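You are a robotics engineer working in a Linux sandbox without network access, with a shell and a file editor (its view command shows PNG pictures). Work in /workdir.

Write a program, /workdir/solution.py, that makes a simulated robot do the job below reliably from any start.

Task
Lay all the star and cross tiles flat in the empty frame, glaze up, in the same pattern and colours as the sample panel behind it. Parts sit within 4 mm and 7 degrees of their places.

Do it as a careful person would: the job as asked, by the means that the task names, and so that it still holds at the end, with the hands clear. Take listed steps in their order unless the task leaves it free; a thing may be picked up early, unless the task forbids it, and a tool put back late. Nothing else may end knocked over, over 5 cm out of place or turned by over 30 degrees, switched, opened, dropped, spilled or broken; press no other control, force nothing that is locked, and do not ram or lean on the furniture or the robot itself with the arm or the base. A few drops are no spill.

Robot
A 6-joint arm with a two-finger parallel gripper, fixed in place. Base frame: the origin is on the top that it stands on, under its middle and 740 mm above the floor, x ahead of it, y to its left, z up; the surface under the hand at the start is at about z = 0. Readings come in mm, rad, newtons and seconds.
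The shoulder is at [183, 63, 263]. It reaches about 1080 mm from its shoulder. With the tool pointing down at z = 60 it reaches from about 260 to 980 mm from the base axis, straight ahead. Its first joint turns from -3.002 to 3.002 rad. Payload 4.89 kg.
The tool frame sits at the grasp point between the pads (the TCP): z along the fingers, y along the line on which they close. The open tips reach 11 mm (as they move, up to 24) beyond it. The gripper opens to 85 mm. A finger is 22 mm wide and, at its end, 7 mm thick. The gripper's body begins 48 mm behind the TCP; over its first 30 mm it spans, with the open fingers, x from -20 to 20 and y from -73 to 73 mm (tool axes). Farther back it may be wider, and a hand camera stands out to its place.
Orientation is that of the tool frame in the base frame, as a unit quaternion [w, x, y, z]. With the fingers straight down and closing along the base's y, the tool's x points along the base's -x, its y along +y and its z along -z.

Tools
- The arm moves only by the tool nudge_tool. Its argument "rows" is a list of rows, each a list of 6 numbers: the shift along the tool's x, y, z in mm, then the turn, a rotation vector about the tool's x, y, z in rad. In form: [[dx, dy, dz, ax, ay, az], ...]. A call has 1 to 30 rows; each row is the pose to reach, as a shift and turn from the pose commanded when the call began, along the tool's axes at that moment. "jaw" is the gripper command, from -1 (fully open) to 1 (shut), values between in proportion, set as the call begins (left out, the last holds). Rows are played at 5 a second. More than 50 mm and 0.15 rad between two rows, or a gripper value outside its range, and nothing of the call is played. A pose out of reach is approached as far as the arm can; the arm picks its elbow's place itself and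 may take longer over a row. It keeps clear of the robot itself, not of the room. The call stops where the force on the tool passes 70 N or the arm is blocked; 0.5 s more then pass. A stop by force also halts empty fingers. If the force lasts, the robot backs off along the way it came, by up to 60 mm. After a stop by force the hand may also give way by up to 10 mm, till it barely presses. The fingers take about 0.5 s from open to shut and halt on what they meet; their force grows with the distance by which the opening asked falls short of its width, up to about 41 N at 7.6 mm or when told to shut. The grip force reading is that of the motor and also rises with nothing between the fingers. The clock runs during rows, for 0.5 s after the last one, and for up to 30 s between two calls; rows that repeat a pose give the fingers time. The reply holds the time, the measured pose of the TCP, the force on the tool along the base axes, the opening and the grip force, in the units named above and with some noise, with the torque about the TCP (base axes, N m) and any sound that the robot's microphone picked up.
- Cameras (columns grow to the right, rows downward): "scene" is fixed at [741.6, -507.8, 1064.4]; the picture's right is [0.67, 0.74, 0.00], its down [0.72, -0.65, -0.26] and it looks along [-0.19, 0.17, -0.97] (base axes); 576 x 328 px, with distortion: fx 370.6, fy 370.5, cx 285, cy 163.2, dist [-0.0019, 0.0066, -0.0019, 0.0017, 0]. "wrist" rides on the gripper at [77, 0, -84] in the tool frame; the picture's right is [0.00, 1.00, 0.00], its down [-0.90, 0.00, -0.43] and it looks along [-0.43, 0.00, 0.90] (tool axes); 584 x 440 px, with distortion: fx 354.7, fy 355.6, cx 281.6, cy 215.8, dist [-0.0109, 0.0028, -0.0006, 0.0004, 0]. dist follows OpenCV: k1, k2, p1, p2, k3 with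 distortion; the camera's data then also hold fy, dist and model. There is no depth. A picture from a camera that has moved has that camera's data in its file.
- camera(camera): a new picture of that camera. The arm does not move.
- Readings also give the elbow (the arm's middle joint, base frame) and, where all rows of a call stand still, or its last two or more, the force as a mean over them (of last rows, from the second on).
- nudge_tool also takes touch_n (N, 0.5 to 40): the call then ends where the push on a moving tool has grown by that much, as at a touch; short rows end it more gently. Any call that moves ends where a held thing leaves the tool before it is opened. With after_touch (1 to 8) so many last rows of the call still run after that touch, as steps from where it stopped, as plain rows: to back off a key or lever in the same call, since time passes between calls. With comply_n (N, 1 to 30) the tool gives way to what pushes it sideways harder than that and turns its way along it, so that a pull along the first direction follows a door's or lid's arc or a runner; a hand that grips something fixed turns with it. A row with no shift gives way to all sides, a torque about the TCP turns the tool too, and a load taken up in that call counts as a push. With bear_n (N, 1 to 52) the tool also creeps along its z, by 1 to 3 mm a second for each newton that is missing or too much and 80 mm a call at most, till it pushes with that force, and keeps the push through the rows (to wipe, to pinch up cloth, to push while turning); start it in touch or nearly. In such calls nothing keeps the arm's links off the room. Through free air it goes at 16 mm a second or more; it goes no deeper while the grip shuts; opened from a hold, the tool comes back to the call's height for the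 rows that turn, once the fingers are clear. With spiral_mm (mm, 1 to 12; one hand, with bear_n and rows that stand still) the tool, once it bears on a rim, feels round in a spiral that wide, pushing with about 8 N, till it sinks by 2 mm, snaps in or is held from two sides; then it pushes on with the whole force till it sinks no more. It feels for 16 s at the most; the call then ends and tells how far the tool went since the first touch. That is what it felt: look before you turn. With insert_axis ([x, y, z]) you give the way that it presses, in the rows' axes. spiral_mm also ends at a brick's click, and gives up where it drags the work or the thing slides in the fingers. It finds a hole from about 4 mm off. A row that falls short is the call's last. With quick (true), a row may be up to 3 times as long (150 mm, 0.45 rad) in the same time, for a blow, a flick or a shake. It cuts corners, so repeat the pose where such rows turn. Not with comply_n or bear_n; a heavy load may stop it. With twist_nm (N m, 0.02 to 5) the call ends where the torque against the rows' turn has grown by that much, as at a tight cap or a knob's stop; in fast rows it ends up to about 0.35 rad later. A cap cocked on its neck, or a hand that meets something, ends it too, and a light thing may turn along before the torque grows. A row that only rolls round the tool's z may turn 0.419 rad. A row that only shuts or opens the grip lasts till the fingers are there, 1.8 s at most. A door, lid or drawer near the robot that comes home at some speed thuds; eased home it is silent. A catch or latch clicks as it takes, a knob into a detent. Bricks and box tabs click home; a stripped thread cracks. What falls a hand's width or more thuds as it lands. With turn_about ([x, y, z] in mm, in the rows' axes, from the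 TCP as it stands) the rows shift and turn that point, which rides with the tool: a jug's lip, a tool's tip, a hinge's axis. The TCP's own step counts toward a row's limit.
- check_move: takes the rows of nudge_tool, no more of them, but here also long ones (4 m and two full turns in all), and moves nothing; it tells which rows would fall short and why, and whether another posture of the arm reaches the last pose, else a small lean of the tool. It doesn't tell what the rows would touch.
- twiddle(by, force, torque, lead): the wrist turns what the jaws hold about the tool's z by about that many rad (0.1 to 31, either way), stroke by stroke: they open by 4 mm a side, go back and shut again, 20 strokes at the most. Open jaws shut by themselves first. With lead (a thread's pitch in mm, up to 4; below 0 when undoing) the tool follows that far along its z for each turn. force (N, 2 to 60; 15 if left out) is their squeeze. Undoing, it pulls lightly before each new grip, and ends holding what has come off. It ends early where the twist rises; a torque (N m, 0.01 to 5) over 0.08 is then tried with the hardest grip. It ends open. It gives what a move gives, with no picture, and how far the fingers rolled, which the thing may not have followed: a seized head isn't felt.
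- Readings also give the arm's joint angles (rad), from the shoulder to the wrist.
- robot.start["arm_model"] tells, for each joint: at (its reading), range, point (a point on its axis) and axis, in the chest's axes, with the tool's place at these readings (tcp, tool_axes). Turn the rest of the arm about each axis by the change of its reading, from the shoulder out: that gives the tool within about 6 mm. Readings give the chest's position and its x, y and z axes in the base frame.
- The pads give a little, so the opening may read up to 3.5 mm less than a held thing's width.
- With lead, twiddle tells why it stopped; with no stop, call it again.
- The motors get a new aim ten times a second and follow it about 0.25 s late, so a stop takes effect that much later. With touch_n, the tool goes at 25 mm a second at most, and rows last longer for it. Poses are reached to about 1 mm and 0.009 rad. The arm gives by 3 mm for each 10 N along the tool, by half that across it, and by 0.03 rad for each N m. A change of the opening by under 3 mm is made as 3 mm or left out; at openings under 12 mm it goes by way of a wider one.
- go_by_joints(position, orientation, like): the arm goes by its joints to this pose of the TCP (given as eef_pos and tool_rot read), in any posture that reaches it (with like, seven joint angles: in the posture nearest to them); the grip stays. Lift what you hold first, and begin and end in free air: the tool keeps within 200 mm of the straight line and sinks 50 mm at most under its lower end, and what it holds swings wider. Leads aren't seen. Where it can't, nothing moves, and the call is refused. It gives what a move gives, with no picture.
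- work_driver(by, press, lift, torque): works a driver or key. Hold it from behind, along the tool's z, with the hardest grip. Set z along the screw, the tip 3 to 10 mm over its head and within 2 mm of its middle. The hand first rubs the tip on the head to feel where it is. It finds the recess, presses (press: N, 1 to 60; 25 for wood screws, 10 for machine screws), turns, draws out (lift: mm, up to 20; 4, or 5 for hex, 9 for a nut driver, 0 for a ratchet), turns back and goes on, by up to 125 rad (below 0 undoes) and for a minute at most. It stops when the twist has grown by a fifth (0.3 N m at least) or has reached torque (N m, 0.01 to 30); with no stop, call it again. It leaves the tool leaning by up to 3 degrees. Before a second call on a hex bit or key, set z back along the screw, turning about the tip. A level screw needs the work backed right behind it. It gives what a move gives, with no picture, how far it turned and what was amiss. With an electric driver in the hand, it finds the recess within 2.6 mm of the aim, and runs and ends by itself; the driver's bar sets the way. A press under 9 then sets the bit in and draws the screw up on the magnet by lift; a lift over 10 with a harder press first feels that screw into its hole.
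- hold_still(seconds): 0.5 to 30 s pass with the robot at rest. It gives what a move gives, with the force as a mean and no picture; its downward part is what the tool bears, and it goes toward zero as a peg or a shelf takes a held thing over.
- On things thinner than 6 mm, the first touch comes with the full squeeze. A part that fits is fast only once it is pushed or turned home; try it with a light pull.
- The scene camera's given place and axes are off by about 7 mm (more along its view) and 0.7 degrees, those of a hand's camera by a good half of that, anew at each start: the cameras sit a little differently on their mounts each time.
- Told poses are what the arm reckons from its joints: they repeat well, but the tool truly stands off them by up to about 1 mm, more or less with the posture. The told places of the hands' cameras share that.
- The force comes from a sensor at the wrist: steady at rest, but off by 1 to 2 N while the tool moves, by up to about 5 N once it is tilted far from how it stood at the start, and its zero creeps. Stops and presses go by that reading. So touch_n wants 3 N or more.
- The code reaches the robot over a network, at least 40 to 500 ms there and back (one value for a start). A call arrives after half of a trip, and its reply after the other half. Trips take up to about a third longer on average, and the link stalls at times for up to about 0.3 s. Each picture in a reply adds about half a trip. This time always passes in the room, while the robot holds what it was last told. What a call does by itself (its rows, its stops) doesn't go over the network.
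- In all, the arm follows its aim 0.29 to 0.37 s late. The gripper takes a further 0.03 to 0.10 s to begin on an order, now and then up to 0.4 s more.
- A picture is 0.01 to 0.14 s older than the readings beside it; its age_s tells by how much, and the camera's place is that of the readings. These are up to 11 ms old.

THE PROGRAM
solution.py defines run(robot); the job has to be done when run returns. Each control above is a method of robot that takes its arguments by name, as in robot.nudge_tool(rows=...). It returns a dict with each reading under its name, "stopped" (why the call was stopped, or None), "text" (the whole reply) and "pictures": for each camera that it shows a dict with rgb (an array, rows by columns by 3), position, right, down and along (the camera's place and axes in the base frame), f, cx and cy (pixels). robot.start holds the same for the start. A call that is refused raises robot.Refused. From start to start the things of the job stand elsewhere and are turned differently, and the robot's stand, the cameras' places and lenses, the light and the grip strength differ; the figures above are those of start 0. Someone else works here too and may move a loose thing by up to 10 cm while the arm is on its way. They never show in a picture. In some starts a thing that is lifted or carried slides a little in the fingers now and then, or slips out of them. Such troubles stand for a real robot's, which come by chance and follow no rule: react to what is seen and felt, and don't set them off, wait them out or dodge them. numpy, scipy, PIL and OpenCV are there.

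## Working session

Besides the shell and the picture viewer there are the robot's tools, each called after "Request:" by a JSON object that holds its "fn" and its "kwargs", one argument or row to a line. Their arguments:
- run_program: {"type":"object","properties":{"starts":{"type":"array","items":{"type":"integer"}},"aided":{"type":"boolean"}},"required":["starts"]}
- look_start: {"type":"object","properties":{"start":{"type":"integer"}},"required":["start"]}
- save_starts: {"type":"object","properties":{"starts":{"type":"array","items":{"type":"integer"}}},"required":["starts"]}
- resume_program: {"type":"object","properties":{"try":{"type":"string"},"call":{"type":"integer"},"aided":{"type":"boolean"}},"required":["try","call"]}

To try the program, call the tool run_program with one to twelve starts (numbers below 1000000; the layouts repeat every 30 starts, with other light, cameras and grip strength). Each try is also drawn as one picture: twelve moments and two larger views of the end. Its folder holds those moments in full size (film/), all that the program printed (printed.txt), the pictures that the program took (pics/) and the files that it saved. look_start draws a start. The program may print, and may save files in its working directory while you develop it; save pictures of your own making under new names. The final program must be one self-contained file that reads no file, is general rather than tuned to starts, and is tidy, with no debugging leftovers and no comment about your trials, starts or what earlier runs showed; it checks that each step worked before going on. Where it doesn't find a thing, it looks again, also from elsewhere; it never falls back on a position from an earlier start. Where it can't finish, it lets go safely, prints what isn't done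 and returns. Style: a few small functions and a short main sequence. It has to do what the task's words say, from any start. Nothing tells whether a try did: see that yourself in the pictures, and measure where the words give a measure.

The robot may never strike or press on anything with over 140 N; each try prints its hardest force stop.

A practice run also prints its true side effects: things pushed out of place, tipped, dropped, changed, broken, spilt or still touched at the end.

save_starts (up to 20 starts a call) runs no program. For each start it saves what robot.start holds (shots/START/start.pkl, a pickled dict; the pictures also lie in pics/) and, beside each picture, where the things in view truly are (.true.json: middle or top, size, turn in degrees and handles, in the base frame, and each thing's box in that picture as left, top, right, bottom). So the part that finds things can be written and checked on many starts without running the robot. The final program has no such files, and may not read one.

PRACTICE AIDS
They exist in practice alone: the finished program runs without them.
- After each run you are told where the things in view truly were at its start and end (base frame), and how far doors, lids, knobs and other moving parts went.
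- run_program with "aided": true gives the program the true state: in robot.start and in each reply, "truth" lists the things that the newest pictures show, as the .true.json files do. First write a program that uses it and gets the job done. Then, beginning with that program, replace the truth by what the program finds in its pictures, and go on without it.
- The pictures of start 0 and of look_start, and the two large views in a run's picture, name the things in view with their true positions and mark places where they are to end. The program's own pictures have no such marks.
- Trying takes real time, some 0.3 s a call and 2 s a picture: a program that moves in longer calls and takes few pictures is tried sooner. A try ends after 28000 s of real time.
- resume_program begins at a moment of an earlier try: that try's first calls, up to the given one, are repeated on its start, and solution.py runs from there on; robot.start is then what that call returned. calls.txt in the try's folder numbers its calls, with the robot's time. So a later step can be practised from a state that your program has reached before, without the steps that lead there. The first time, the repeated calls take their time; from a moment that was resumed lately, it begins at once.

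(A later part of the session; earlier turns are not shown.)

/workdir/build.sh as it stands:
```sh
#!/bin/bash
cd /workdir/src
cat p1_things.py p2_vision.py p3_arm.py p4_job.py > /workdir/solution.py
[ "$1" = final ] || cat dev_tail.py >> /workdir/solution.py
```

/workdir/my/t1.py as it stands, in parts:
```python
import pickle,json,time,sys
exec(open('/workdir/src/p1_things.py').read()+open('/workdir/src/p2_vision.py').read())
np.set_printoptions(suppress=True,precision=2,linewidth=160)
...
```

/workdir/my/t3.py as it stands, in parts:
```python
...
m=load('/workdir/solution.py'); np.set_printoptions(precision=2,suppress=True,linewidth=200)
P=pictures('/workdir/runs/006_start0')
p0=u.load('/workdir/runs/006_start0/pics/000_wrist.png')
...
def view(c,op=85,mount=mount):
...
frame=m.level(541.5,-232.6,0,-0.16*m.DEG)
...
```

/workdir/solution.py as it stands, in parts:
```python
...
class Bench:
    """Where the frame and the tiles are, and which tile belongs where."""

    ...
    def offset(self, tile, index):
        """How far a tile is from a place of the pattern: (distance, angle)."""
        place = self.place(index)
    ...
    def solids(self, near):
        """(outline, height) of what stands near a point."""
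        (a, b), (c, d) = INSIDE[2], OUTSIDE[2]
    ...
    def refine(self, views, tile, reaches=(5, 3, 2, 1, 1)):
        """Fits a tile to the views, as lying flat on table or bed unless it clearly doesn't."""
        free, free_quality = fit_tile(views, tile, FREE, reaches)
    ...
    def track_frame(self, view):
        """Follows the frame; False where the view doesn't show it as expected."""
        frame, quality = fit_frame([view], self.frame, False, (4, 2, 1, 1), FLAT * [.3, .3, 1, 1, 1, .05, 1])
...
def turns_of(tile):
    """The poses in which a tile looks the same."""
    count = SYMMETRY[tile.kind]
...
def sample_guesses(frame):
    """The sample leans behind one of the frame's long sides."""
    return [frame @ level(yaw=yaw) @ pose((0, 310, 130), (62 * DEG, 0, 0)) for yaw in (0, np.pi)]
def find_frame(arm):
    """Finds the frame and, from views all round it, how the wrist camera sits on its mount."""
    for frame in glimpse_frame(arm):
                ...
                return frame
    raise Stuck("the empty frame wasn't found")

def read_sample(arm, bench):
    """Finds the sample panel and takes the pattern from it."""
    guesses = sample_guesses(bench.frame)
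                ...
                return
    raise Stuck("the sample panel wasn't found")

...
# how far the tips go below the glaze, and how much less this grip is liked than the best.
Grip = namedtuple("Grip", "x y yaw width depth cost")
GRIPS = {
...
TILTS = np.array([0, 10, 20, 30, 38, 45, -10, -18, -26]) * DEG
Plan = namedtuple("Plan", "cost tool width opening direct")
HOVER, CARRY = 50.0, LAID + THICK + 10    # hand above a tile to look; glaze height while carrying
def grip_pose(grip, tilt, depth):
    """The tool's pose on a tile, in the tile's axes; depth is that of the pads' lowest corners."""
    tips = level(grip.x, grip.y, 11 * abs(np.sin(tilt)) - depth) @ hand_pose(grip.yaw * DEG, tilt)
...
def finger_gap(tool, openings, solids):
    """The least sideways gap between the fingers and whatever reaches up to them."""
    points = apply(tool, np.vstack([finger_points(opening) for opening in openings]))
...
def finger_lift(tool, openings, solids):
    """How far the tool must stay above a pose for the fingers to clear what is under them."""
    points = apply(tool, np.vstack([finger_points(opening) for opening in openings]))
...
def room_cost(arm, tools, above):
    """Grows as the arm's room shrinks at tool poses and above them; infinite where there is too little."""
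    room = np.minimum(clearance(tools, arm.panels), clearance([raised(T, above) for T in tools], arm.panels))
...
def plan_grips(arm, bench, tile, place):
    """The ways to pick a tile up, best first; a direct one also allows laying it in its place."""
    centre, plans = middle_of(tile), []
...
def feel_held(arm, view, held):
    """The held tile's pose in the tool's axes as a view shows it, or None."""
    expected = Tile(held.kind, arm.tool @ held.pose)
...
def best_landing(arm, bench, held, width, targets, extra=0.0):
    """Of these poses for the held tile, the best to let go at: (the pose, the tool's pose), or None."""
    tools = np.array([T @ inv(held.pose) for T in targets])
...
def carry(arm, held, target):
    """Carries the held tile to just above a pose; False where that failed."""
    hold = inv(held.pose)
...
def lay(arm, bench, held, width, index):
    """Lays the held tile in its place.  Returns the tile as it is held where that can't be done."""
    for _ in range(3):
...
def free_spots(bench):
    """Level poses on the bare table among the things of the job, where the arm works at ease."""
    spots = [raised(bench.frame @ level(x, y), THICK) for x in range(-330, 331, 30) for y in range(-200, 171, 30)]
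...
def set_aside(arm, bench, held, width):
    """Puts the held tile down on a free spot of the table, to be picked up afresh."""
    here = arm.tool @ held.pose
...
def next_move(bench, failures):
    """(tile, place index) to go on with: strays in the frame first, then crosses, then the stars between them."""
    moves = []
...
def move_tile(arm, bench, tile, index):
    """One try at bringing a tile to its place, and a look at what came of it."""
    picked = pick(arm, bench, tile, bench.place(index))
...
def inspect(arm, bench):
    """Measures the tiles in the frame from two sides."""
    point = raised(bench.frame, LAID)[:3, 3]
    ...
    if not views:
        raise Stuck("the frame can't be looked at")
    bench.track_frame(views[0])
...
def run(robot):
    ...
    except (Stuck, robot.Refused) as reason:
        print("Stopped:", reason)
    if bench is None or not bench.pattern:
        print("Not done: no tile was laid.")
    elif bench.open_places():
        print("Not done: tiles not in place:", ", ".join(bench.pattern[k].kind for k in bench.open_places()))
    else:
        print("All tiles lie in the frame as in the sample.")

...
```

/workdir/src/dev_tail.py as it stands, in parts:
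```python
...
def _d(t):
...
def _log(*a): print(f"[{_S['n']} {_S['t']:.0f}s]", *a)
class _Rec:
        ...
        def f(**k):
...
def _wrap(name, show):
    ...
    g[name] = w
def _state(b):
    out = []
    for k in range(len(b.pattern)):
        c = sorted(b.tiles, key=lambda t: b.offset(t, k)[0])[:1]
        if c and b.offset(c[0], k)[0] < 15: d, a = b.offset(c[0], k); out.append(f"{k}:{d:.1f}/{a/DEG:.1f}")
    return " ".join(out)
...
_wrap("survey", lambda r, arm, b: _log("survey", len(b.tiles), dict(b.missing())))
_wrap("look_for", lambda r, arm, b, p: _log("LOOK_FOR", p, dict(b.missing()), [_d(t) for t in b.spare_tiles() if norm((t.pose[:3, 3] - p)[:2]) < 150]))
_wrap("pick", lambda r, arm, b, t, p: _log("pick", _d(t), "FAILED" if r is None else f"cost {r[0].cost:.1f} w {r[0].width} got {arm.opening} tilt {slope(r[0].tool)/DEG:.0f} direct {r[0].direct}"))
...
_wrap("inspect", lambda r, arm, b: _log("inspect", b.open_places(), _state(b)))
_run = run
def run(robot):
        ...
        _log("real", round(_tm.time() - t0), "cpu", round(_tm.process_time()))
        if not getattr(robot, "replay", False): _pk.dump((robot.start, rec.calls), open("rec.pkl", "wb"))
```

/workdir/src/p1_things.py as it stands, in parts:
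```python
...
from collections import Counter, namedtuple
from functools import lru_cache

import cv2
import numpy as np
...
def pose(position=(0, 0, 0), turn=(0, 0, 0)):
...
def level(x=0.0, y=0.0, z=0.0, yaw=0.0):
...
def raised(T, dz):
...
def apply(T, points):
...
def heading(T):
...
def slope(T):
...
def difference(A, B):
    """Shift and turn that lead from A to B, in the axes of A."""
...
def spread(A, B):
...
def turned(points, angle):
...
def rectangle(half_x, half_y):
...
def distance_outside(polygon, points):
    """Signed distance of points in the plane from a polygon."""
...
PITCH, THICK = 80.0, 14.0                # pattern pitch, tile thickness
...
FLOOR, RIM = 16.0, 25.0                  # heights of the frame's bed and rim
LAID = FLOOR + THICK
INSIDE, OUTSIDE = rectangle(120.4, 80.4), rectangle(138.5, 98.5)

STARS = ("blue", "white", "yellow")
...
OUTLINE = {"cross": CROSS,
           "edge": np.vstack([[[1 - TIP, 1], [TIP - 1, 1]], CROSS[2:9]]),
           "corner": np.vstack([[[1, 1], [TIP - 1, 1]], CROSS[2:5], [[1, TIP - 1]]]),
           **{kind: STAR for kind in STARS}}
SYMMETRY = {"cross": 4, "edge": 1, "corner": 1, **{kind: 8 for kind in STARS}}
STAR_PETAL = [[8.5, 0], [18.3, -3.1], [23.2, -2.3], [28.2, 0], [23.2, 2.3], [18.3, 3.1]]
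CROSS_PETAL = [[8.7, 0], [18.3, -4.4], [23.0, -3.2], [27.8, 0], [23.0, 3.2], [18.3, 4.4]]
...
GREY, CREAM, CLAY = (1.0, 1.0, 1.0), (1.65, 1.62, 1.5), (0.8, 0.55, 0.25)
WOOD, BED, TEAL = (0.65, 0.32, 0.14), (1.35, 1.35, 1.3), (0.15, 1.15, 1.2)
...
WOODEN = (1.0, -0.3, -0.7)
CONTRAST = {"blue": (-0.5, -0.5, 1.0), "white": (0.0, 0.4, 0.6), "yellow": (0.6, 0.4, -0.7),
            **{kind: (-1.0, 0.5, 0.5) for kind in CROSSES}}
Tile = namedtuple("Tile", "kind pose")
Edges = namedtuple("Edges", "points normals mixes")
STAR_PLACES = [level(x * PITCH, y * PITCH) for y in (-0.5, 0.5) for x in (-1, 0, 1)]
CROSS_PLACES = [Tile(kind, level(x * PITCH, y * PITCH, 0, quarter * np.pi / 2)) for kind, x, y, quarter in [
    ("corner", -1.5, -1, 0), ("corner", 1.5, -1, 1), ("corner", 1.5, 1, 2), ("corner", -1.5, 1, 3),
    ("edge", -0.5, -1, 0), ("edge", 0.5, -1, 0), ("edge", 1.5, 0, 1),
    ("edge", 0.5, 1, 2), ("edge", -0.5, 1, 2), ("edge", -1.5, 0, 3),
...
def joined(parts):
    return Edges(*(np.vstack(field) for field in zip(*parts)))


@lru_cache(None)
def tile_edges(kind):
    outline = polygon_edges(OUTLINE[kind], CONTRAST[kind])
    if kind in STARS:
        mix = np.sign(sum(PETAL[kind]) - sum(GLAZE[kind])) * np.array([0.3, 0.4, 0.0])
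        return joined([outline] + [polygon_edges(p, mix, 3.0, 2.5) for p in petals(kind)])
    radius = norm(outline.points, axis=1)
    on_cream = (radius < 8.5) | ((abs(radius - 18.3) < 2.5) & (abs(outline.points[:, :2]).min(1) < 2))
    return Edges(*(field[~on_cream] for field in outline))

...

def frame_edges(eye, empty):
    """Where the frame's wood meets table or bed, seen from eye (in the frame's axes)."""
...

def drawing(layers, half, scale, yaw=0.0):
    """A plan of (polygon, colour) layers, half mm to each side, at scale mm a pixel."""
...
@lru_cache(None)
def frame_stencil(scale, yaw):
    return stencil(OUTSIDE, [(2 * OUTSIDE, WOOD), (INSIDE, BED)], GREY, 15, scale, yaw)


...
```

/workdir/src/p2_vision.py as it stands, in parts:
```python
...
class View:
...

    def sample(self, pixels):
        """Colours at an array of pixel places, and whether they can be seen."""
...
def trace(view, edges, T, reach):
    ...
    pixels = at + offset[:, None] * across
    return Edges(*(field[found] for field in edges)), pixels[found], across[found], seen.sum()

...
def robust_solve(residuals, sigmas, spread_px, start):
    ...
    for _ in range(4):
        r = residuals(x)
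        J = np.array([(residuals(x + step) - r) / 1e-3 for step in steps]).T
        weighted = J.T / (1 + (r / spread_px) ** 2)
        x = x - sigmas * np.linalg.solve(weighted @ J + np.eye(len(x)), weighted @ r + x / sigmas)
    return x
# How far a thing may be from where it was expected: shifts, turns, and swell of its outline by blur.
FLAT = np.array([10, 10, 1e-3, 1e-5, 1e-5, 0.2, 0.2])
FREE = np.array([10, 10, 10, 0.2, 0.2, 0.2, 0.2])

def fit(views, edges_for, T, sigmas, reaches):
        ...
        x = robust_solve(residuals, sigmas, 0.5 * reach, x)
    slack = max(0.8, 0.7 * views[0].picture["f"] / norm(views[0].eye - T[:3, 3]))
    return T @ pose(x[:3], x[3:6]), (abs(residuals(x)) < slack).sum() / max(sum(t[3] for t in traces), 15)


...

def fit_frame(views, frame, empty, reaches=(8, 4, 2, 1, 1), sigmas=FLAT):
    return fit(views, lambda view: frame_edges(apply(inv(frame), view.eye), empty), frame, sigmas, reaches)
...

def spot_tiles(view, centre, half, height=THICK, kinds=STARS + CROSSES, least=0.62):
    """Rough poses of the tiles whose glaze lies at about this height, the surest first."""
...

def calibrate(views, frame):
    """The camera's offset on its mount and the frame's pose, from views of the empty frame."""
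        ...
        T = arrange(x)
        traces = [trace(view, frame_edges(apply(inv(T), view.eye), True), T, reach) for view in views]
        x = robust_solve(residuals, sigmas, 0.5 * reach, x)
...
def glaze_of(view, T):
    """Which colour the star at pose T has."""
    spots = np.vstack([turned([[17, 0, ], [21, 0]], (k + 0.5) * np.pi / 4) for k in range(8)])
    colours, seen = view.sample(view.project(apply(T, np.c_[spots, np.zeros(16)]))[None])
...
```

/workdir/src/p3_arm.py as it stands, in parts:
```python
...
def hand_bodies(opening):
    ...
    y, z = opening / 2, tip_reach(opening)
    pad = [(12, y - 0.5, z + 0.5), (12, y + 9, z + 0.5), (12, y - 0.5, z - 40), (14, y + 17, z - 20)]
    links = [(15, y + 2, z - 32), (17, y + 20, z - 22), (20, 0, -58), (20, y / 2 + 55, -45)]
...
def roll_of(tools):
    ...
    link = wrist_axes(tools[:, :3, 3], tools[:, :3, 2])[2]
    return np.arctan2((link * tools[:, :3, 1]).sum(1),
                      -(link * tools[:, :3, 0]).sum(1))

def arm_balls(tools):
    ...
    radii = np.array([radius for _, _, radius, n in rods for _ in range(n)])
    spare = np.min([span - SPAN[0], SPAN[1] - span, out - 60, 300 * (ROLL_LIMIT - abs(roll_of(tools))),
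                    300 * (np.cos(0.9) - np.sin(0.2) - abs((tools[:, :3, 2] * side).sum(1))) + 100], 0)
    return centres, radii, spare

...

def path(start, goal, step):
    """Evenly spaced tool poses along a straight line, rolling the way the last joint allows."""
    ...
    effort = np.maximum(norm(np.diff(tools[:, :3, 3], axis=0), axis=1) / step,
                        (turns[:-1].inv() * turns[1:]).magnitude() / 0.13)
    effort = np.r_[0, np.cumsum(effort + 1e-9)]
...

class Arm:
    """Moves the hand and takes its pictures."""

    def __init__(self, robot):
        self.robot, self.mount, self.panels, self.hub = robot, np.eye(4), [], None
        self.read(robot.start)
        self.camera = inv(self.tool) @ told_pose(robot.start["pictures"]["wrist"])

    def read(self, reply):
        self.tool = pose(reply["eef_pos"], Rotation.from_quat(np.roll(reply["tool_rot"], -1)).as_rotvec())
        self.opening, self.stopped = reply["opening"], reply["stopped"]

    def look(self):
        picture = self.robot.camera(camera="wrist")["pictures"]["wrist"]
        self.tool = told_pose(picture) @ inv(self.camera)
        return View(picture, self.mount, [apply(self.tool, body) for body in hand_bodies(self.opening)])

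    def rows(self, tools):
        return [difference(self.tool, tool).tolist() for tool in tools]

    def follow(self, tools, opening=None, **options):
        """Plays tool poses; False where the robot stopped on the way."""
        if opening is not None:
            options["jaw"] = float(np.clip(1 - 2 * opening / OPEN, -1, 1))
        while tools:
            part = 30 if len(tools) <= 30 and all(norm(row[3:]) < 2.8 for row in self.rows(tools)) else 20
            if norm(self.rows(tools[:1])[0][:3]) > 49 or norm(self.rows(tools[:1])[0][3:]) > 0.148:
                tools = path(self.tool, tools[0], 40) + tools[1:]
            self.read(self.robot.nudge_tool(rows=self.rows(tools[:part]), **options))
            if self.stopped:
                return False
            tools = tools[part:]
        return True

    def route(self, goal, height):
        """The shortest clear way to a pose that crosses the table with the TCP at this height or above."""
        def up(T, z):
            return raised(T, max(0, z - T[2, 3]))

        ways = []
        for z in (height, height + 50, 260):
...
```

```bash
cd /workdir && python3 - <<'EOF'
import re
def sub(path, old, new, count=1):
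    s=open(path).read()
    assert old in s, (path, old)
    open(path,'w').write(s.replace(old,new,count))
p='src/p1_things.py'
sub(p,'STAR_PETAL = [[8.5, 0], [18.3, -3.1], [23.2, -2.3], [28.2, 0], [23.2, 2.3], [18.3, 3.1]]',
      'BEVEL = 0.8                              # the painted face stands this far above the outline\nSTAR_PETAL = [[7.8, 0], [18.0, -3.2], [22.85, -2.4], [28.1, 0], [22.85, 2.4], [18.0, 3.2]]')
sub(p,'polygon_edges(p, mix, 3.0, 2.5) for p','polygon_edges(p, mix, 3.0, 2.5, BEVEL) for p')
s=open(p).read()
a=s.index('def frame_edges'); b=s.index('def drawing')
s=s[:a]+'''def frame_edges(eye, laid=()):
    """The rim's edges that stand out against what lies beyond them, seen from eye.

    Inner edges next to the middles of laid tiles are left out.  All is in the frame's axes.
    """
    outer, inner = (polygon_edges(polygon, WOODEN, 4, 5, RIM) for polygon in (OUTSIDE, INSIDE[::-1]))
    for middle in laid:
        inner = chosen(inner, norm(inner.points - middle, axis=1) > 48)
    edges = joined([outer, inner])
    return chosen(edges, ((eye - edges.points) * edges.normals).sum(1) < 0)


'''+s[b:]
s=s.replace('''    return Edges(*(np.vstack(field) for field in zip(*parts)))
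''','''    return Edges(*(np.vstack(field) for field in zip(*parts)))


def chosen(edges, which):
    return Edges(*(field[which] for field in edges))
''')
s=s.replace('return Edges(*(field[~on_cream] for field in outline))','return chosen(outline, ~on_cream)')
s=s.replace('''def frame_stencil(scale, yaw):
    return stencil(OUTSIDE, [(2 * OUTSIDE, WOOD), (INSIDE, BED)], GREY, 15, scale, yaw)
''','''def frame_stencil(scale, yaw, empty):
    look, mask = stencil(OUTSIDE, [(2 * OUTSIDE, WOOD), (INSIDE, BED)], GREY, 15, scale, yaw)
    inside = drawing([(INSIDE, GREY)], len(mask) // 2 * scale, scale, yaw)[..., 0] > 0.5
    return look, mask if empty else mask * ~inside
''')
open(p,'w').write(s)
p='src/p2_vision.py'
sub(p,'return Edges(*(field[found] for field in edges)), pixels','return chosen(edges, found), pixels')
s=open(p).read()
a=s.index('def fit_frame'); b=s.index('def spot_tiles')
s=s[:a]+'''def fit_frame(view, frame, laid, sigmas, reaches):
    edges = frame_edges(apply(inv(frame), view.eye), [apply(inv(frame), middle) for middle in laid])
    return fit([view], lambda _: edges, frame, sigmas, reaches)


def spot_frame(view, centre=(0, 0), half=1000, empty=True):
    """(score, pose) of what looks most like the frame."""
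    plan, _ = view.plan(level(*centre[:2], RIM), half, 6)
    stencils = {yaw: frame_stencil(6, yaw, empty) for yaw in np.arange(0, 180, 5) * DEG}
    score, offset = next(matches(plan, stencils, [WOODEN, (0.15, 0.15, 0.15)], 6, 0.2), (0.0, np.eye(4)))
    return score, level(*centre[:2]) @ offset


'''+s[b:]
s=s.replace('frame_edges(apply(inv(T), view.eye), True)','frame_edges(apply(inv(T), view.eye))')
s=s.replace('[[17, 0, ], [21, 0]]','[[17, 0], [21, 0]]')
open(p,'w').write(s)
sub('src/dev_tail.py','if not getattr(robot, "replay", False): _pk.dump((robot.start, rec.calls), open("rec.pkl", "wb"))',
 'if type(robot).__name__ != "Fake": _pk.dump(_strip((robot.start, rec.calls)), open("rec.pkl", "wb"))')
sub('src/dev_tail.py','_run = run','''def _strip(x):
    if isinstance(x, dict): return {k: None if k == "rgb" else _strip(v) for k, v in x.items() if k != "truth"}
    if isinstance(x, (list, tuple)): return [_strip(v) for v in x]
    return x
_run = run''')
EOF
./build.sh
cat > my/t9.py <<'EOF'
import sys; sys.path.insert(0,'/workdir/my')
from t3 import *
DEG=m.DEG
mt=m.pose([-1.22,-3.06,-10.14],np.array([-10.37,6.17,.79])/1e3); fr=m.level(541.52,-232.62,0,.24*DEG)
b=m.Bench(fr); b.pattern=m.CROSS_PLACES+[m.Tile(k,T) for k,T in zip(['white','yellow','blue','blue','yellow','white'],m.STAR_PLACES)]
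for c in (13,15,17,19,21):
    v=view(c,mount=mt); b.recheck(v); b.discover(v,v.eye,400)
real=list(b.tiles)+[b.place(k) for k in range(18)]
for c in P:
    v=view(c,mount=mt); b.tiles=[]
    centre=v.eye+(v.told[:3,2]*.7+[0,0,-.3])*v.eye[2]
    b.discover(v,centre,220,heights=(14,28,42),least=.5)
    bad=[t for t in b.tiles if not any(r.kind==t.kind and m.norm(m.middle_of(r)-m.middle_of(t))<7 for r in real)]
    if bad: print(c,len(b.tiles),[(m._d(t),round(m.fit_tile([v],t,m.FLAT,(1,))[1],2)) for t in bad],flush=True)
EOF
time python3 my/t9.py
```

```text
2 8 [('corner@[ 557.59 -107.57   25.51] y14.9 s9.0', np.float64(0.92)), ('corner@[ 611.52 -102.6    26.27] y-6.1 s7.9', np.float64(0.89)), ('corner@[ 609.9 -106.9   37. ] y-6.6 s11.0', np.float64(0.92)), ('corner@[ 557.71 -111.97   36.89] y14.3 s12.3', np.float64(0.89)), ('edge@[ 742.38 -250.1    29.05] y-9.7 s4.8', np.float64(0.82))]
4 7 [('corner@[ 549.79 -112.18   25.88] y14.0 s3.1', np.float64(1.0)), ('corner@[ 479.18 -125.11   30.39] y11.3 s5.0', np.float64(0.97)), ('corner@[ 735.68 -251.01   22.62] y79.5 s2.4', np.float64(0.79)), ('corner@[ 714.96 -252.5    35.82] y77.9 s5.5', np.float64(0.68))]
6 3 [('edge@[ 730.22 -158.19   30.59] y-3.8 s4.2', np.float64(0.92)), ('corner@[ 610.4  -102.3    24.27] y-6.0 s5.4', np.float64(0.97))]
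11 1 [('corner@[570.85  56.51  48.26] y91.2 s22.6', np.float64(0.71))]
13 14 [('edge@[830.5  -52.91  26.74] y-74.5 s11.8', np.float64(0.9)), ('edge@[ 744.71 -150.05   26.27] y-4.3 s3.1', np.float64(0.9)), ('edge@[ 902.05 -148.87   22.73] y10.2 s4.3', np.float64(0.88)), ('edge@[ 753.72 -243.21   26.6 ] y-9.4 s2.2', np.float64(0.87)), ('corner@[620.68 -95.96  24.63] y-8.0 s7.2', np.float64(0.92)), ('edge@[738.44 -45.94  28.93] y8.7 s7.6', np.float64(0.85)), ('corner@[628.37 -94.64  35.64] y-7.2 s9.8', np.float64(0.89)), ('corner@[ 756.33 -236.48   34.79] y-10.2 s10.4', np.float64(0.71))]
15 10 [('edge@[ 902.05 -159.19   30.29] y11.2 s4.4', np.float64(0.98)), ('edge@[ 856.8  -239.96   27.44] y18.1 s6.8', np.float64(0.93)), ('edge@[ 753.43 -253.35   29.48] y-10.3 s7.0', np.float64(0.88)), ('edge@[ 879.79 -316.45   24.88] y-15.4 s9.1', np.float64(0.82)), ('edge@[ 750.45 -363.69   28.42] y-166.1 s8.2', np.float64(0.77))]
17 17 [('edge@[ 732.56 -150.25   28.97] y-5.1 s2.7', np.float64(0.85)), ('corner@[402.16 -60.8   33.32] y-15.9 s10.1', np.float64(0.87)), ('corner@[609.13 -96.64  35.52] y-7.3 s11.2', np.float64(0.89)), ('edge@[726.86 -46.85  30.56] y8.5 s4.9', np.float64(0.82)), ('corner@[397.27 -60.16  21.88] y-16.7 s7.6', np.float64(0.87)), ('corner@[ 484.88 -113.33   22.15] y11.5 s9.4', np.float64(0.84)), ('corner@[ 486.61 -112.04   31.28] y11.4 s12.8', np.float64(0.84)), ('corner@[ 556.15 -102.23   33.64] y12.9 s14.1', np.float64(0.84)), ('edge@[481.43  51.03  33.74] y4.0 s10.0', np.float64(0.72)), ('corner@[ 726.78 -147.47   35.87] y84.2 s12.4', np.float64(0.76)), ('corner@[569.37  46.17  45.51] y85.6 s9.1', np.float64(0.74))]
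19 6 [('corner@[ 471.56 -107.91   37.39] y11.7 s7.0', np.float64(0.87))]
23 3 [('corner@[603.73 -99.3   27.68] y-7.0 s7.0', np.float64(1.0)), ('corner@[ 553.88 -104.55   22.55] y13.9 s5.9', np.float64(1.0))]
29 2 [('corner@[ 421.86 -312.48   49.13] y1.1 s4.0', np.float64(0.95)), ('corner@[ 429.83 -312.12   34.6 ] y0.3 s11.9', np.float64(0.89))]
36 4 [('corner@[600.46 -99.56  25.15] y-7.6 s4.1', np.float64(0.97))]
42 1 [('corner@[ 661.45 -313.98   50.69] y90.6 s2.8', np.float64(0.89))]
55 3 [('corner@[ 662.56 -315.45   52.57] y89.5 s2.2', np.float64(0.97)), ('corner@[ 650.89 -413.82   19.65] y90.9 s2.2', np.float64(0.95)), ('corner@[ 656.26 -315.77   41.52] y88.9 s8.5', np.float64(0.89))]
60 2 [('corner@[ 651.91 -411.8    21.57] y91.2 s4.1', np.float64(0.95))]
69 2 [('edge@[ 420.81 -231.03   53.78] y-89.7 s0.3', np.float64(0.98)), ('corner@[ 431.74 -227.9    32.09] y-4.1 s18.9', np.float64(0.68))]
76 3 [('corner@[ 647.18 -417.14   14.  ] y90.7 s0.0', np.float64(1.0)), ('corner@[ 658.9  -318.43   36.66] y89.3 s3.7', np.float64(0.97)), ('corner@[ 740.32 -373.32   23.07] y-168.6 s9.5', np.float64(0.66))]
83 1 [('corner@[ 421.64 -156.42   46.6 ] y-90.0 s5.2', np.float64(0.87))]
89 5 [('corner@[ 426.12 -326.11   20.74] y8.4 s8.5', np.float64(0.92)), ('corner@[ 424.19 -299.49   38.44] y0.9 s3.4', np.float64(0.89))]
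93 4 [('corner@[ 742.1  -158.87   28.16] y0.4 s16.0', np.float64(0.87)), ('corner@[736.61 -58.16  25.84] y15.4 s7.6', np.float64(0.84))]
99 1 [('edge@[ 502.82 -313.     53.  ] y0.2 s0.3', np.float64(1.0))]
116 3 [('cross@[ 502.5  -230.64   53.35] y0.0 s0.6', np.float64(0.97))]
124 2 [('corner@[734.29 -51.04  27.5 ] y93.4 s14.1', np.float64(0.87))]
130 1 [('edge@[ 581.06 -311.42   54.78] y0.2 s0.5', np.float64(1.0))]
145 1 [('edge@[ 502.58 -149.97   54.25] y179.4 s1.2', np.float64(0.92))]
154 5 [('corner@[ 505.81 -327.92   16.75] y5.8 s7.8', np.float64(0.74))]
157 6 [('corner@[ 498.36 -138.35   17.31] y-172.3 s9.1', np.float64(0.71))]
160 5 [('corner@[ 505.42 -327.69   16.23] y5.6 s7.8', np.float64(0.74))]
162 7 [('corner@[ 584.37 -317.74   20.64] y3.1 s8.0', np.float64(0.84)), ('corner@[ 494.77 -321.22   17.14] y88.6 s7.1', np.float64(0.82)), ('corner@[ 412.13 -240.6    16.28] y-88.2 s7.9', np.float64(0.79))]
173 2 [('edge@[ 582.1  -150.8    54.46] y-179.7 s0.3', np.float64(1.0)), ('corner@[ 583.65 -159.24   38.92] y-90.1 s9.2', np.float64(0.74))]
178 4 [('corner@[ 584.92 -326.86   17.1 ] y6.3 s7.8', np.float64(0.71))]
181 5 [('corner@[ 577.68 -138.64   18.  ] y-173.1 s8.4', np.float64(0.76))]
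184 4 [('corner@[ 584.59 -326.28   16.93] y5.8 s7.5', np.float64(0.74))]
187 5 [('corner@[ 577.53 -138.53   17.9 ] y-172.5 s9.2', np.float64(0.74))]
190 4 [('corner@[ 584.21 -325.61   17.55] y5.6 s7.4', np.float64(0.79))]
193 5 [('corner@[ 577.36 -137.9    17.59] y-173.5 s8.3', np.float64(0.71))]
196 4 [('corner@[ 584.21 -325.72   17.68] y5.7 s7.5', np.float64(0.76))]
199 5 [('corner@[ 584.66 -136.72   16.51] y-96.7 s9.5', np.float64(0.74))]
202 4 [('corner@[ 584.11 -325.35   17.42] y4.9 s6.6', np.float64(0.79))]
205 5 [('corner@[ 577.62 -138.94   18.12] y-173.1 s8.6', np.float64(0.76))]
208 4 [('corner@[ 584.85 -326.75   16.83] y5.9 s7.5', np.float64(0.71))]
211 5 [('corner@[ 577.33 -137.78   17.73] y-172.5 s9.3', np.float64(0.71))]
214 4 [('corner@[ 584.58 -325.5    17.25] y5.4 s7.1', np.float64(0.79))]
217 5 [('corner@[ 577.46 -138.72   17.84] y-172.5 s9.2', np.float64(0.76))]
220 4 [('corner@[ 584.49 -325.95   17.12] y5.4 s7.1', np.float64(0.76))]
223 5 [('corner@[ 576.99 -136.55   16.58] y-172.3 s9.4', np.float64(0.74))]
231 3 [('cross@[ 582.11 -230.39   52.46] y-0.1 s0.8', np.float64(0.97))]
236 4 [('corner@[ 586.4  -144.45   18.21] y-90.8 s7.2', np.float64(0.84))]
244 3 [('white@[ 621.02 -190.88   55.24] y0.1 s0.3', np.float64(0.99))]
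258 3 [('corner@[ 543.75 -214.99   29.84] y-135.7 s7.5', np.float64(0.7))]
265 4 [('corner@[ 504.56 -314.29   22.43] y0.5 s8.7', np.float64(0.84))]
277 1 [('blue@[ 331.35 -221.32   14.  ] y-0.1 s0.0', np.float64(1.0))]
307 2 [('white@[ 462.02 -270.22   54.13] y-0.3 s0.3', np.float64(0.99))]
313 8 [('corner@[ 511.22 -313.01   20.06] y-1.9 s6.0', np.float64(0.82))]
342 1 [('yellow@[ 330.2  -222.29   14.  ] y30.1 s0.0', np.float64(1.0))]
355 16 [('corner@[ 656.92 -310.31   37.51] y88.4 s4.4', np.float64(1.0)), ('corner@[ 576.77 -156.83   39.26] y-179.2 s6.1', np.float64(0.84)), ('corner@[ 502.88 -151.05   19.34] y-90.5 s8.5', np.float64(0.79))]
357 16 [('corner@[ 431.54 -309.5    39.06] y1.4 s5.7', np.float64(0.97))]
359 16 [('corner@[ 656.79 -309.58   37.69] y89.0 s4.9', np.float64(0.97)), ('corner@[ 502.74 -151.08   20.27] y-90.5 s8.9', np.float64(0.82)), ('corner@[ 576.7  -156.42   39.81] y-178.9 s5.2', np.float64(0.82))]
361 18 [('corner@[ 431.72 -309.72   39.41] y1.8 s6.2', np.float64(0.97)), ('corner@[ 494.38 -314.07   15.86] y91.8 s6.8', np.float64(0.76))]
363 16 [('corner@[ 656.91 -309.96   37.54] y88.8 s4.9', np.float64(1.0)), ('corner@[ 502.63 -151.08   19.92] y-90.4 s8.6', np.float64(0.79)), ('corner@[ 577.35 -156.03   37.9 ] y-179.6 s3.7', np.float64(0.79))]
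365 16 [('corner@[ 431.24 -309.56   39.16] y1.1 s5.9', np.float64(1.0))]
real	2m19.505s
user	2m19.586s
sys	0m0.409s
```

```bash
cd /workdir && cp -r src src_v1 && python3 - <<'EOF'
def sub(path, old, new, count=1):
    s=open(path).read()
    assert old in s, (path, old)
    open(path,'w').write(s.replace(old,new,count))
p='src/p2_vision.py'
sub(p,'''    def sample(self, pixels):''','''    def erase(self, outline):
        """Paint over a face that is accounted for."""
        corners = [np.int32(np.round(self.project(outline)))]
        cv2.polylines(cv2.fillPoly(self.rgb, corners, GREY), corners, True, GREY, 3)

    def sample(self, pixels):''')
sub(p,'''        r = residuals(x)
        J = np.array([(residuals(x + step) - r) / 1e-3 for step in steps]).T
        weighted = J.T / (1 + (r / spread_px) ** 2)
''','''        r = residuals(x)
        J = np.array([(residuals(x + step) - r) / 1e-3 for step in steps]).T
        weighted = J.T / (1 + (r / spread_px) ** 2) / spread_px ** 2
''')
sub(p,'''FLAT = np.array([10, 10, 1e-3, 1e-5, 1e-5, 0.2, 0.2])
FREE = np.array([10, 10, 10, 0.2, 0.2, 0.2, 0.2])''','''FLAT = np.array([10, 10, 1e-3, 1e-5, 1e-5, 0.2, 0.06])
FREE = np.array([15, 15, 15, 0.2, 0.2, 0.2, 0.06])''')
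sub(p,'''    slack = max(0.8, 0.7 * views[0].picture["f"] / norm(views[0].eye - T[:3, 3]))
    return T @ pose(x[:3], x[3:6]), (abs(residuals(x)) < slack).sum() / max(sum(t[3] for t in traces), 15)
''','''    slack = max(0.8, 0.55 * views[0].picture["f"] / norm(views[0].eye - T[:3, 3]))
    agreement = 1 / (1 + (residuals(x) / slack) ** 4)
    return T @ pose(x[:3], x[3:6]), agreement.sum() / max(sum(t[3] for t in traces), 15)
''')
s=open(p).read()
a=s.index('def spot_tiles'); b=s.index('def calibrate')
s=s[:a]+'''def spot_tiles(view, centre, half, height, kinds):
    """Rough poses of the tiles whose glaze lies at about this height."""
    plane, scale = level(*centre[:2], height), 2
    plan, _ = view.plan(plane, half, scale)
    for kind in kinds:
        stencils = {yaw: tile_stencil(kind, scale, yaw) for yaw in np.arange(0, 360 / SYMMETRY[kind], 9) * DEG}
        mix = CONTRAST["blue" if kind == "white" else kind]
        yield from (Tile(kind, plane @ T) for _, T in islice(matches(plan, stencils, [mix], scale, 0.5), 10))


'''+s[b:]
open(p,'w').write(s)
sub('src/p1_things.py','from functools import lru_cache\n','from functools import lru_cache\nfrom itertools import islice\n')

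p='src/p3_arm.py'
sub(p,"pad = [(12, y - 0.5, z + 0.5), (12, y + 9, z + 0.5), (12, y - 0.5, z - 40), (14, y + 17, z - 20)]",
      "pad = [(10, y, z - 0.5), (10, y + 9, z - 0.5), (11, y, z - 40), (14, y + 17, z - 20)]")
sub(p,'''    spare = np.min([span - SPAN[0], SPAN[1] - span, out - 60, 300 * (ROLL_LIMIT - abs(roll_of(tools))),
                    300 * (np.cos(0.9) - np.sin(0.2) - abs((tools[:, :3, 2] * side).sum(1))) + 100], 0)
''','''    sideways = abs((tools[:, :3, 2] * side).sum(1))
    spare = np.min([span - SPAN[0], SPAN[1] - span, out - 60,
                    300 * (ROLL_LIMIT - abs(roll_of(tools))), 300 * (0.76 - sideways)], 0)
''')
sub(p,'''    return np.arctan2((link * tools[:, :3, 1]).sum(1),
                      -(link * tools[:, :3, 0]).sum(1))''','''    return np.arctan2((link * tools[:, :3, 1]).sum(1), -(link * tools[:, :3, 0]).sum(1))''')
s=open(p).read()
a=s.index('class Arm:')
s=s[:a]+'''class Arm:
    """Moves the hand and takes its pictures."""

    def __init__(self, robot):
        self.robot, self.mount, self.panels, self.hub, self.shut = robot, np.eye(4), [], None, False
        self.read(robot.start)
        self.camera = inv(self.tool) @ told_pose(robot.start["pictures"]["wrist"])

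    def read(self, reply):
        self.tool = pose(reply["eef_pos"], Rotation.from_quat(np.roll(reply["tool_rot"], -1)).as_rotvec())
        self.opening, self.stopped = reply["opening"], reply["stopped"]

    def holds(self):
        return self.shut and self.opening > 4

    def look(self):
        picture = self.robot.camera(camera="wrist")["pictures"]["wrist"]
        self.tool = told_pose(picture) @ inv(self.camera)
        return View(picture, self.mount, [apply(self.tool, body) for body in hand_bodies(self.opening)])

    def rows(self, tools):
        return [difference(self.tool, tool).tolist() for tool in tools]

    def follow(self, tools, opening=None, **options):
        """Plays tool poses; False where the robot stopped on the way."""
        if opening is not None:
            options["jaw"], self.shut = float(np.clip(1 - 2 * opening / OPEN, -1, 1)), opening == 0
        while tools:
            tools = path(self.tool, tools[0], 46, 0.143) + tools[1:]
            self.read(self.robot.nudge_tool(rows=self.rows(tools[:23]), **options))
            if self.stopped:
                return False
            tools = tools[23:]
        return True

    def route(self, goal, height):
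        """The shortest clear way to a pose that crosses the table with the TCP at this height or above."""
        ways = []
        for z in (height, height + 50, 260):
            a, b = (raised(T, max(0, z - T[2, 3])) for T in (self.tool, goal))
            ways.append([a, b, goal])
            for T in (a, b) if self.hub is not None else ():
                middle = level(*self.hub[:2], min(a[2, 3], b[2, 3])) @ hand_pose(heading(T) + np.pi)
                ways.append([a, middle, b, goal])
        wanted = min(25, *clearance([self.tool, goal], self.panels)) - 3
        best = 5, None
        for way in ways:
            legs = [(a, b) for a, b in zip([self.tool] + way, way) if norm(difference(a, b)) > 1e-6]
            tools = [T for leg in legs for T in path(*leg, 42)] or [goal]
            room = clearance(tools, self.panels).min()
            if room >= wanted:
                return tools
            best = max(best, (room, tools), key=lambda option: option[0])
        return best[1]

    def travel(self, goal, height=70):
        """Goes to a pose through free air, opening the hand if it is empty; True once it is there."""
        tools = self.route(goal, height)
        if tools is None or not self.follow(tools, None if self.holds() else OPEN):
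            return False
        return norm(difference(self.tool, goal)[:3]) < 10

    def can_reach(self, *tools):
        return "would fall short" not in self.robot.check_move(rows=self.rows(tools))

    def settle(self, goal, within, **options):
        """Works off what a move has left over; False where the robot stopped."""
        for _ in range(4):
            off = difference(self.tool, goal)
            if norm(off[:2]) < within and abs(off[2]) < within and norm(off[3:]) < within / 50:
                break
            if not self.follow(path(self.tool, goal, 20), **options):
                return False
        return True

    def lower(self, goal, within):
        """Goes down to a pose, the last part slowly; False where it touched something first."""
        near = raised(goal, np.clip(self.tool[2, 3] - goal[2, 3], 0, 20))
        return (self.follow(path(self.tool, near, 5) + path(near, goal, 2), touch_n=4)
                and self.settle(goal, within, touch_n=4))

    def grip(self):
        self.follow([self.tool] * 3, 0)

    def rise(self, dz, opening=None):
        """Goes straight up, after the fingers have moved if an opening is given."""
        wait, off = [] if opening is None else [self.tool] * 4, raised(self.tool, 6)
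        return self.follow(wait + [off] + path(off, raised(self.tool, dz), 20), opening)

    def aim(self, point, distance, direction=(0, 0, -1), yaws=np.arange(0, 360, 30) * DEG):
        """Brings a point into the upper middle of the wrist picture and returns that view, or None."""
        lens = self.camera @ self.mount
        ray = lens[:3, :3] @ [0, -0.1, 1]
        tools = np.array([hand_pose(yaw, tilt * DEG) for yaw in yaws for tilt in (-35, -20, -5, 10, 20, 35, 50)])
        tools[:, :3, 3] = point - tools[:, :3, :3] @ (lens[:3, 3] + distance * ray)
        room = clearance(tools, self.panels)
        askew = np.arccos(np.clip(tools[:, :3, :3] @ ray @ direction / norm(ray) / norm(direction), -1, 1))
        cost = askew / 0.25 + abs(roll_of(tools) - roll_of(self.tool[None])) + np.maximum(50 - room, 0) / 10
        usable = (room > 20) & (tools[:, 2, 3] > 85)
        for k in [k for k in np.argsort(cost) if usable[k]][:3]:
            if self.travel(tools[k], 85):
                return self.look()
        return None


'''
s=s.replace('def path(start, goal, step):','def path(start, goal, step, turn=0.13):').replace('.magnitude() / 0.13)','.magnitude() / turn)')
open(p,'w').write(s)
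EOF
cat > src/p4_job.py <<'EOF'
# ---------------------------------------------------------------- the table as last seen

def turns_of(tile):
    """The poses in which a tile looks the same."""
    count = SYMMETRY[tile.kind]
    return [tile.pose @ level(yaw=2 * np.pi * k / count) for k in range(count)]


def lies_flat(tile):
    return slope(tile.pose) < 0.01 and min(abs(tile.pose[2, 3] - z) for z in (THICK, LAID)) < 0.5


def overlap(a, b):
    """The share of tile a that lies over or under tile b."""
    edges = tile_edges(a.kind)
    inner = apply(a.pose, edges.points - 3 * edges.normals)[::3]
    return (distance_outside(outline_of(b)[:, :2], inner) < 0).mean() if spread(a.pose, b.pose) < 100 else 0.0


def height_over(a, b):
    return middle_of(a)[2] - middle_of(b)[2]


class Bench:
    """Where the frame and the tiles are, and which tile belongs where."""

    def __init__(self, frame):
        self.frame, self.sample, self.pattern, self.tiles = frame, None, [], []

    def place(self, index):
        kind, local = self.pattern[index]
        return Tile(kind, raised(self.frame @ local, LAID))

    def in_frame(self, point, margin=0.0):
        return bool((abs(apply(inv(self.frame), point)[:2]) < OUTSIDE[2] + margin).all())

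    def laid(self):
        return [t for t in self.tiles if self.in_frame(middle_of(t))]

    def move_frame(self, frame):
        shift = frame @ inv(self.frame)
        self.tiles = [Tile(t.kind, shift @ t.pose) if self.in_frame(middle_of(t)) else t for t in self.tiles]
        self.frame = frame

    def offset(self, tile, index):
        """How far a tile is from a place of the pattern: (distance, angle)."""
        if tile.kind != self.pattern[index].kind:
            return np.inf, np.inf
        place = self.place(index)
        angle = min(norm(difference(T, tile.pose)[3:]) for T in turns_of(place))
        return norm(middle_of(tile) - middle_of(place)), angle

    def sits(self, tile, index, share=0.75):
        """Whether a tile lies within this share of the tolerance round a place."""
        distance, angle = self.offset(tile, index)
        return distance < share * TOLERANCE[0] and angle < share * TOLERANCE[1]

    def open_places(self, share=0.75):
        laid = self.laid()
        return [k for k in range(len(self.pattern)) if not any(self.sits(t, k, share) for t in laid)]

    def spare_tiles(self):
        return [t for t in self.tiles
                if not (self.in_frame(middle_of(t)) and any(self.sits(t, k) for k in range(len(self.pattern))))]

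    def missing(self):
        return Counter(place.kind for place in self.pattern) - Counter(tile.kind for tile in self.tiles)

    def forget(self, tile):
        self.tiles = [t for t in self.tiles if t is not tile]

    def solids(self, near, but=None):
        """(outline, height) of what stands near a point."""
        (a, b), (c, d) = INSIDE[2], OUTSIDE[2]
        rails = [rectangle(c, (d - b) / 2) + [0, s * (b + d) / 2] for s in (-1, 1)]
        rails += [rectangle((c - a) / 2, d) + [s * (a + c) / 2, 0] for s in (-1, 1)]
        parts = [(INSIDE, FLOOR)] + [(rail, RIM) for rail in rails] if self.in_frame(near, 90) else []
        outlines = [outline_of(t) for t in self.tiles if t is not but and norm((middle_of(t) - near)[:2]) < 125]
        return ([(turned(part, heading(self.frame)) + self.frame[:2, 3], z) for part, z in parts]
                + [(outline[:, :2], outline[:, 2].max()) for outline in outlines])

    def refine(self, views, tile, reaches=(5, 3, 2, 1, 1)):
        """Fits a tile to the views, as lying flat on table or bed unless it clearly doesn't."""
        free, quality = fit_tile(views, tile, FREE, reaches)
        fits, eye, seen = [(quality - 0.12, free, quality)], views[0].eye, middle_of(free)
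        for height in (THICK, LAID):
            middle = eye + (seen - eye) * (height - eye[2]) / (seen[2] - eye[2])
            if self.in_frame(middle, -15) if height == LAID else not self.in_frame(middle):
                T = level(*middle, heading(free.pose)) @ level(*-OUTLINE[tile.kind].mean(0))
                flat, quality = fit_tile(views, Tile(tile.kind, T), FLAT, (2, 1, 1))
                fits.append((quality, flat, quality))
        return max(fits, key=lambda option: option[0])[1:]

    def shown(self, view, tile):
        """Whether a view would show a tile well enough to judge it."""
        distance = norm(view.eye - middle_of(tile))
        covered = any(height_over(t, tile) > 4 and overlap(tile, t) > 0.1 for t in self.tiles)
        return distance < 480 and view.eye[2] > 0.6 * distance and in_full_view(view, tile, 0.85) and not covered

    def recheck(self, views):
        """Follows the known tiles and forgets those that are gone; True if any was."""
        kept = []
        for tile in self.tiles:
            showing = [view for view in views if self.shown(view, tile)]
            tile, quality = self.refine(showing, tile, (4, 2, 1, 1)) if showing else (tile, 1)
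            kept += [tile] * int(quality > 0.55)
        gone, self.tiles = len(kept) < len(self.tiles), kept
        return gone

    def discover(self, view, centre, half):
        """Looks in a view for the tiles that are missing."""
        if not self.missing():
            return
        rest = deepcopy(view)
        rest.erase(apply(self.sample, np.c_[OUTSIDE, np.zeros(4)]))
        for tile in self.tiles:
            if not self.shown(view, tile) or fit_tile([view], tile, FLAT, (3, 1))[1] > 0.85:
                rest.erase(outline_of(tile))
        fits = [self.refine([rest], rough) for height in (THICK, LAID + THICK / 2)
                for rough in spot_tiles(rest, centre, half, height, list(self.missing()))]
        fits.sort(key=lambda f: -f[1] ** 2 * len(tile_edges(f[0].kind).points) ** 0.3 * (1 + 0.2 * lies_flat(f[0])))
        for tile, _ in fits:
            if self.plausible(rest, tile):
                rest.erase(outline_of(tile))
                if in_full_view(view, tile) and self.missing()[tile.kind]:
                    self.tiles.append(tile)

    def plausible(self, view, tile):
        """Whether a view bears a tile out, at a place where one can lie."""
        middle = middle_of(tile)
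        return (fit_tile([view], tile, FLAT / 10, (1,))[1] > (0.7 if lies_flat(tile) else 0.62)
                and (lies_flat(tile) or (THICK - 3 < middle[2] < LAID + 30 and norm(view.eye - middle) < 320))
                and (tile.kind not in STARS or glaze_of(view, tile.pose) == tile.kind)
                and not any(abs(height_over(tile, t)) < 4 and overlap(tile, t) > 0.2 for t in self.tiles))

    def track_frame(self, view):
        """Follows the frame; False where the view doesn't show it as expected."""
        frame, quality = fit_frame(view, self.frame, map(middle_of, self.laid()), FLAT / 10, (4, 2, 1, 1))
        if quality > 0.65:
            self.move_frame(frame)
        return quality > 0.65


# ---------------------------------------------------------------- taking stock

def glimpse_frame(arm):
    """Rough poses of the frame from either camera, turning the hand on the spot for further looks."""
    pictures = list(arm.robot.start["pictures"].values())
    for roll in (None, -1.5, 0.0, 1.5, 2.8, -2.8):
        if roll is not None:
            goal = raised(arm.tool, max(0, 330 - arm.tool[2, 3])) @ level(yaw=roll - roll_of(arm.tool[None])[0])
            arm.travel(goal, 330)
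            pictures = [arm.robot.camera(camera=name)["pictures"][name] for name in ("scene", "wrist")]
        score, frame = max((spot_frame(View(picture)) for picture in pictures), key=lambda match: match[0])
        if score > 0.55:
            yield frame


def sample_guesses(frame):
    """The sample leans behind one of the frame's long sides."""
    return [frame @ level(yaw=yaw) @ pose((0, 310, 130), (62 * DEG, 0, 0)) for yaw in (0, np.pi)]


# Views of the frame: the hand's turn, the distance, the lean of the line of sight, and its offset to the side.
ALL_ROUND = [(2.2, 350, 0.1, 80), (0.8, 230, 0.5, 0), (-0.8, 340, 0.0, -80), (-2.2, 210, 0.4, 0)]


def find_frame(arm):
    """Finds the frame and, from views all round it, how the wrist camera sits on its mount."""
    for frame in glimpse_frame(arm):
        arm.panels, arm.hub = sample_guesses(frame), frame[:3, 3]
        outward, way = np.arctan2(frame[1, 3], frame[0, 3]) - 0.25, -np.sign(roll_of(arm.tool[None])[0] + 1e-9)
        views = []
        for turn, distance, lean, aside in ALL_ROUND:
            facing = level(*frame[:3, 3], outward + way * turn)
            view = arm.aim(apply(facing, (0, aside, 0)), distance, facing[:3, :3] @ (lean, 0, -1),
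                           heading(facing) + np.array([-0.3, 0, 0.3]))
            if view is not None and not views:
                score, nearer = spot_frame(view, frame[:3, 3], 350)
                frame = nearer if score > 0.55 else frame
            views += [view] * (view is not None)
        if len(views) >= 3:
            mount, frame, quality = calibrate(views, frame)
            if quality > 0.85:
                arm.mount = mount
                return frame
    raise Stuck("the empty frame wasn't found")


def keep_frame(arm, bench, view):
    """True if a view shows the frame where it was.  Otherwise looks for it from higher up."""
    if bench.track_frame(view):
        return True
    places = [middle_of(bench.place(k)) for k in range(len(bench.pattern))]
    for distance, lean in ((400, 0), (360, 0.4), (360, -0.4)):
        view = arm.aim(bench.frame[:3, 3], distance, bench.frame[:3, :3] @ (lean, 0, -1))
        for rough in (bench.frame, spot_frame(view, bench.frame[:3, 3], 350, False)[1]) if view else ():
            rough = rough @ level(yaw=np.pi * (rough[:3, 0] @ bench.frame[:3, 0] < 0))
            frame, quality = fit_frame(view, rough, apply(rough @ inv(bench.frame), places), FLAT, (8, 4, 2, 1, 1))
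            if quality > 0.7:
                bench.move_frame(frame)
                return False
    raise Stuck("the frame is no longer to be seen")


def read_sample(arm, bench):
    """Finds the sample panel and takes the pattern from it."""
    guesses = sample_guesses(bench.frame)
    scene = View(arm.robot.start["pictures"]["scene"])
    guesses.sort(key=lambda guess: -np.ptp(scene.plan(guess, 100, 5)[0], axis=2).mean())
    for distance, aside in ((340, 0), (400, 0.3), (400, -0.3)):
        for guess in guesses:
            view = arm.aim(guess[:3, 3], distance, guess[:3, :3] @ [aside, -0.2, -1],
                           heading(guess) + np.array([60, 75, 90, 105, 120]) * DEG)
            panel = view and spot_panel(view, guess)
            if panel is None:
                continue
            colours = [glaze_of(view, panel @ place) for place in STAR_PLACES]
            if None not in colours:
                if (panel[:3, 3] - bench.frame[:3, 3]) @ bench.frame[:3, 1] < 0:
                    bench.frame = bench.frame @ level(yaw=np.pi)
                arm.panels, bench.sample = [panel], panel
                bench.pattern = CROSS_PLACES + [Tile(*star) for star in zip(colours, STAR_PLACES)]
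                return
    raise Stuck("the sample panel wasn't found")


def observe(arm, bench, view, centre, half):
    """Brings the record up to date with a view; False where that had to be broken off."""
    if view is None or (bench.in_frame(centre) and not keep_frame(arm, bench, view)):
        return False
    bench.discover(view, centre, half)
    if bench.recheck([view]):
        bench.discover(view, centre, half)
    return True


# Points of the table round the frame, in its axes, the likeliest first.
ROUND = [(300, 190), (300, -90), (0, 170), (-290, 160), (-290, -90), (0, -230), (280, -260),
         (450, 50), (280, 330), (-280, 320), (-420, 30), (-250, -260)]


def survey(arm, bench):
    """Looks round the table, and then into the frame, till every tile of the pattern has been seen."""
    for x, y in ROUND:
        point = apply(bench.frame, (x, y, THICK))
        if bench.missing():
            observe(arm, bench, arm.aim(point, 360), point, 300)
    for x in (-70, 70):
        look_for(arm, bench, apply(bench.frame, (x, 0, 0)))


def look_for(arm, bench, point):
    """Looks from close by and from several sides for missing tiles round a point."""
    point = np.array([*point[:2], THICK])
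    for distance, lean in ((260, (0, 0)), (220, (0.3, 0.2)), (220, (-0.3, 0.2)), (240, (0, -0.4))):
        if bench.missing():
            observe(arm, bench, arm.aim(point, distance, (*lean, -1)), point, 220)


# ---------------------------------------------------------------- gripping

# In the tile's axes: where the pads meet it, the way the camera looks, the width between the pads,
# how far the tips go below the glaze, and how much less this grip is liked than the best.
Grip = namedtuple("Grip", "x y yaw width depth cost")
GRIPS = {
    "cross": [Grip(0, 0, 45, 52.3, 9, 0), Grip(24.5, 0, 0, 21.4, 9, 2), Grip(24.5, 0, 180, 21.4, 9, 4)],
    "edge": [Grip(0, 24.5, 90, 21.4, 9, 0), Grip(0, 24.5, -90, 21.4, 9, 2),
             Grip(0, 19.8, 0, 37.6, 6, 4), Grip(0, 19.8, 180, 37.6, 6, 4)],
    "corner": [Grip(24.5, 5.85, 0, 9.7, 6, 0), Grip(5.85, 24.5, 90, 9.7, 6, 0),
               Grip(24.5, 5.85, 180, 9.7, 6, 3), Grip(5.85, 24.5, -90, 9.7, 6, 3)],
    **{kind: [Grip(0, 0, 22.5, 68.2, 6, 0)] for kind in STARS}}
TILTS = np.array([10, 20, 30, 38, 45, -10, -18, -26]) * DEG    # for tiles out of reach of an upright hand
SHALLOW, DEEP = 3.5, 11.5
Plan = namedtuple("Plan", "cost tool width opening direct")
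HOVER, CARRY = 50.0, LAID + THICK + 10    # hand above a tile to look; glaze height while carrying


def grip_pose(grip, tilt, depth):
    """The tool's pose on a tile, in the tile's axes; depth is that of the pads' lowest corners."""
    tips = level(grip.x, grip.y, 11 * abs(np.sin(tilt)) - depth) @ hand_pose(grip.yaw * DEG, tilt)
    return tips @ level(z=-tip_reach(grip.width))


def finger_gap(tool, openings, solids):
    """The least sideways gap between the fingers and whatever reaches up to them."""
    points = apply(tool, np.vstack([finger_points(opening) for opening in openings]))
    low = [(outline, points[points[:, 2] < top + 1]) for outline, top in solids]
    return min([distance_outside(outline, p).min() for outline, p in low if len(p)] + [20 * (points[:, 2].min() > 1)])


def finger_lift(tool, openings, solids):
    """How far the tool must stay above a pose for the fingers to clear what is under them."""
    points = apply(tool, np.vstack([finger_points(opening) for opening in openings]))
    heights = [(points[distance_outside(outline, points) < 1.5, 2], top) for outline, top in solids]
    return max([top + 1.3 - z.min() for z, top in heights if len(z)] + [1.3 - points[:, 2].min(), 0])


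def room_cost(arm, tools, above):
    """Grows as the arm's room shrinks at tool poses and above them; infinite where there is too little."""
    room = np.minimum(clearance(tools, arm.panels), clearance([raised(T, above) for T in tools], arm.panels))
    return np.where(room > 10, np.maximum(35 - room, 0) / 5, np.inf)


def plan_grips(arm, bench, tile, place):
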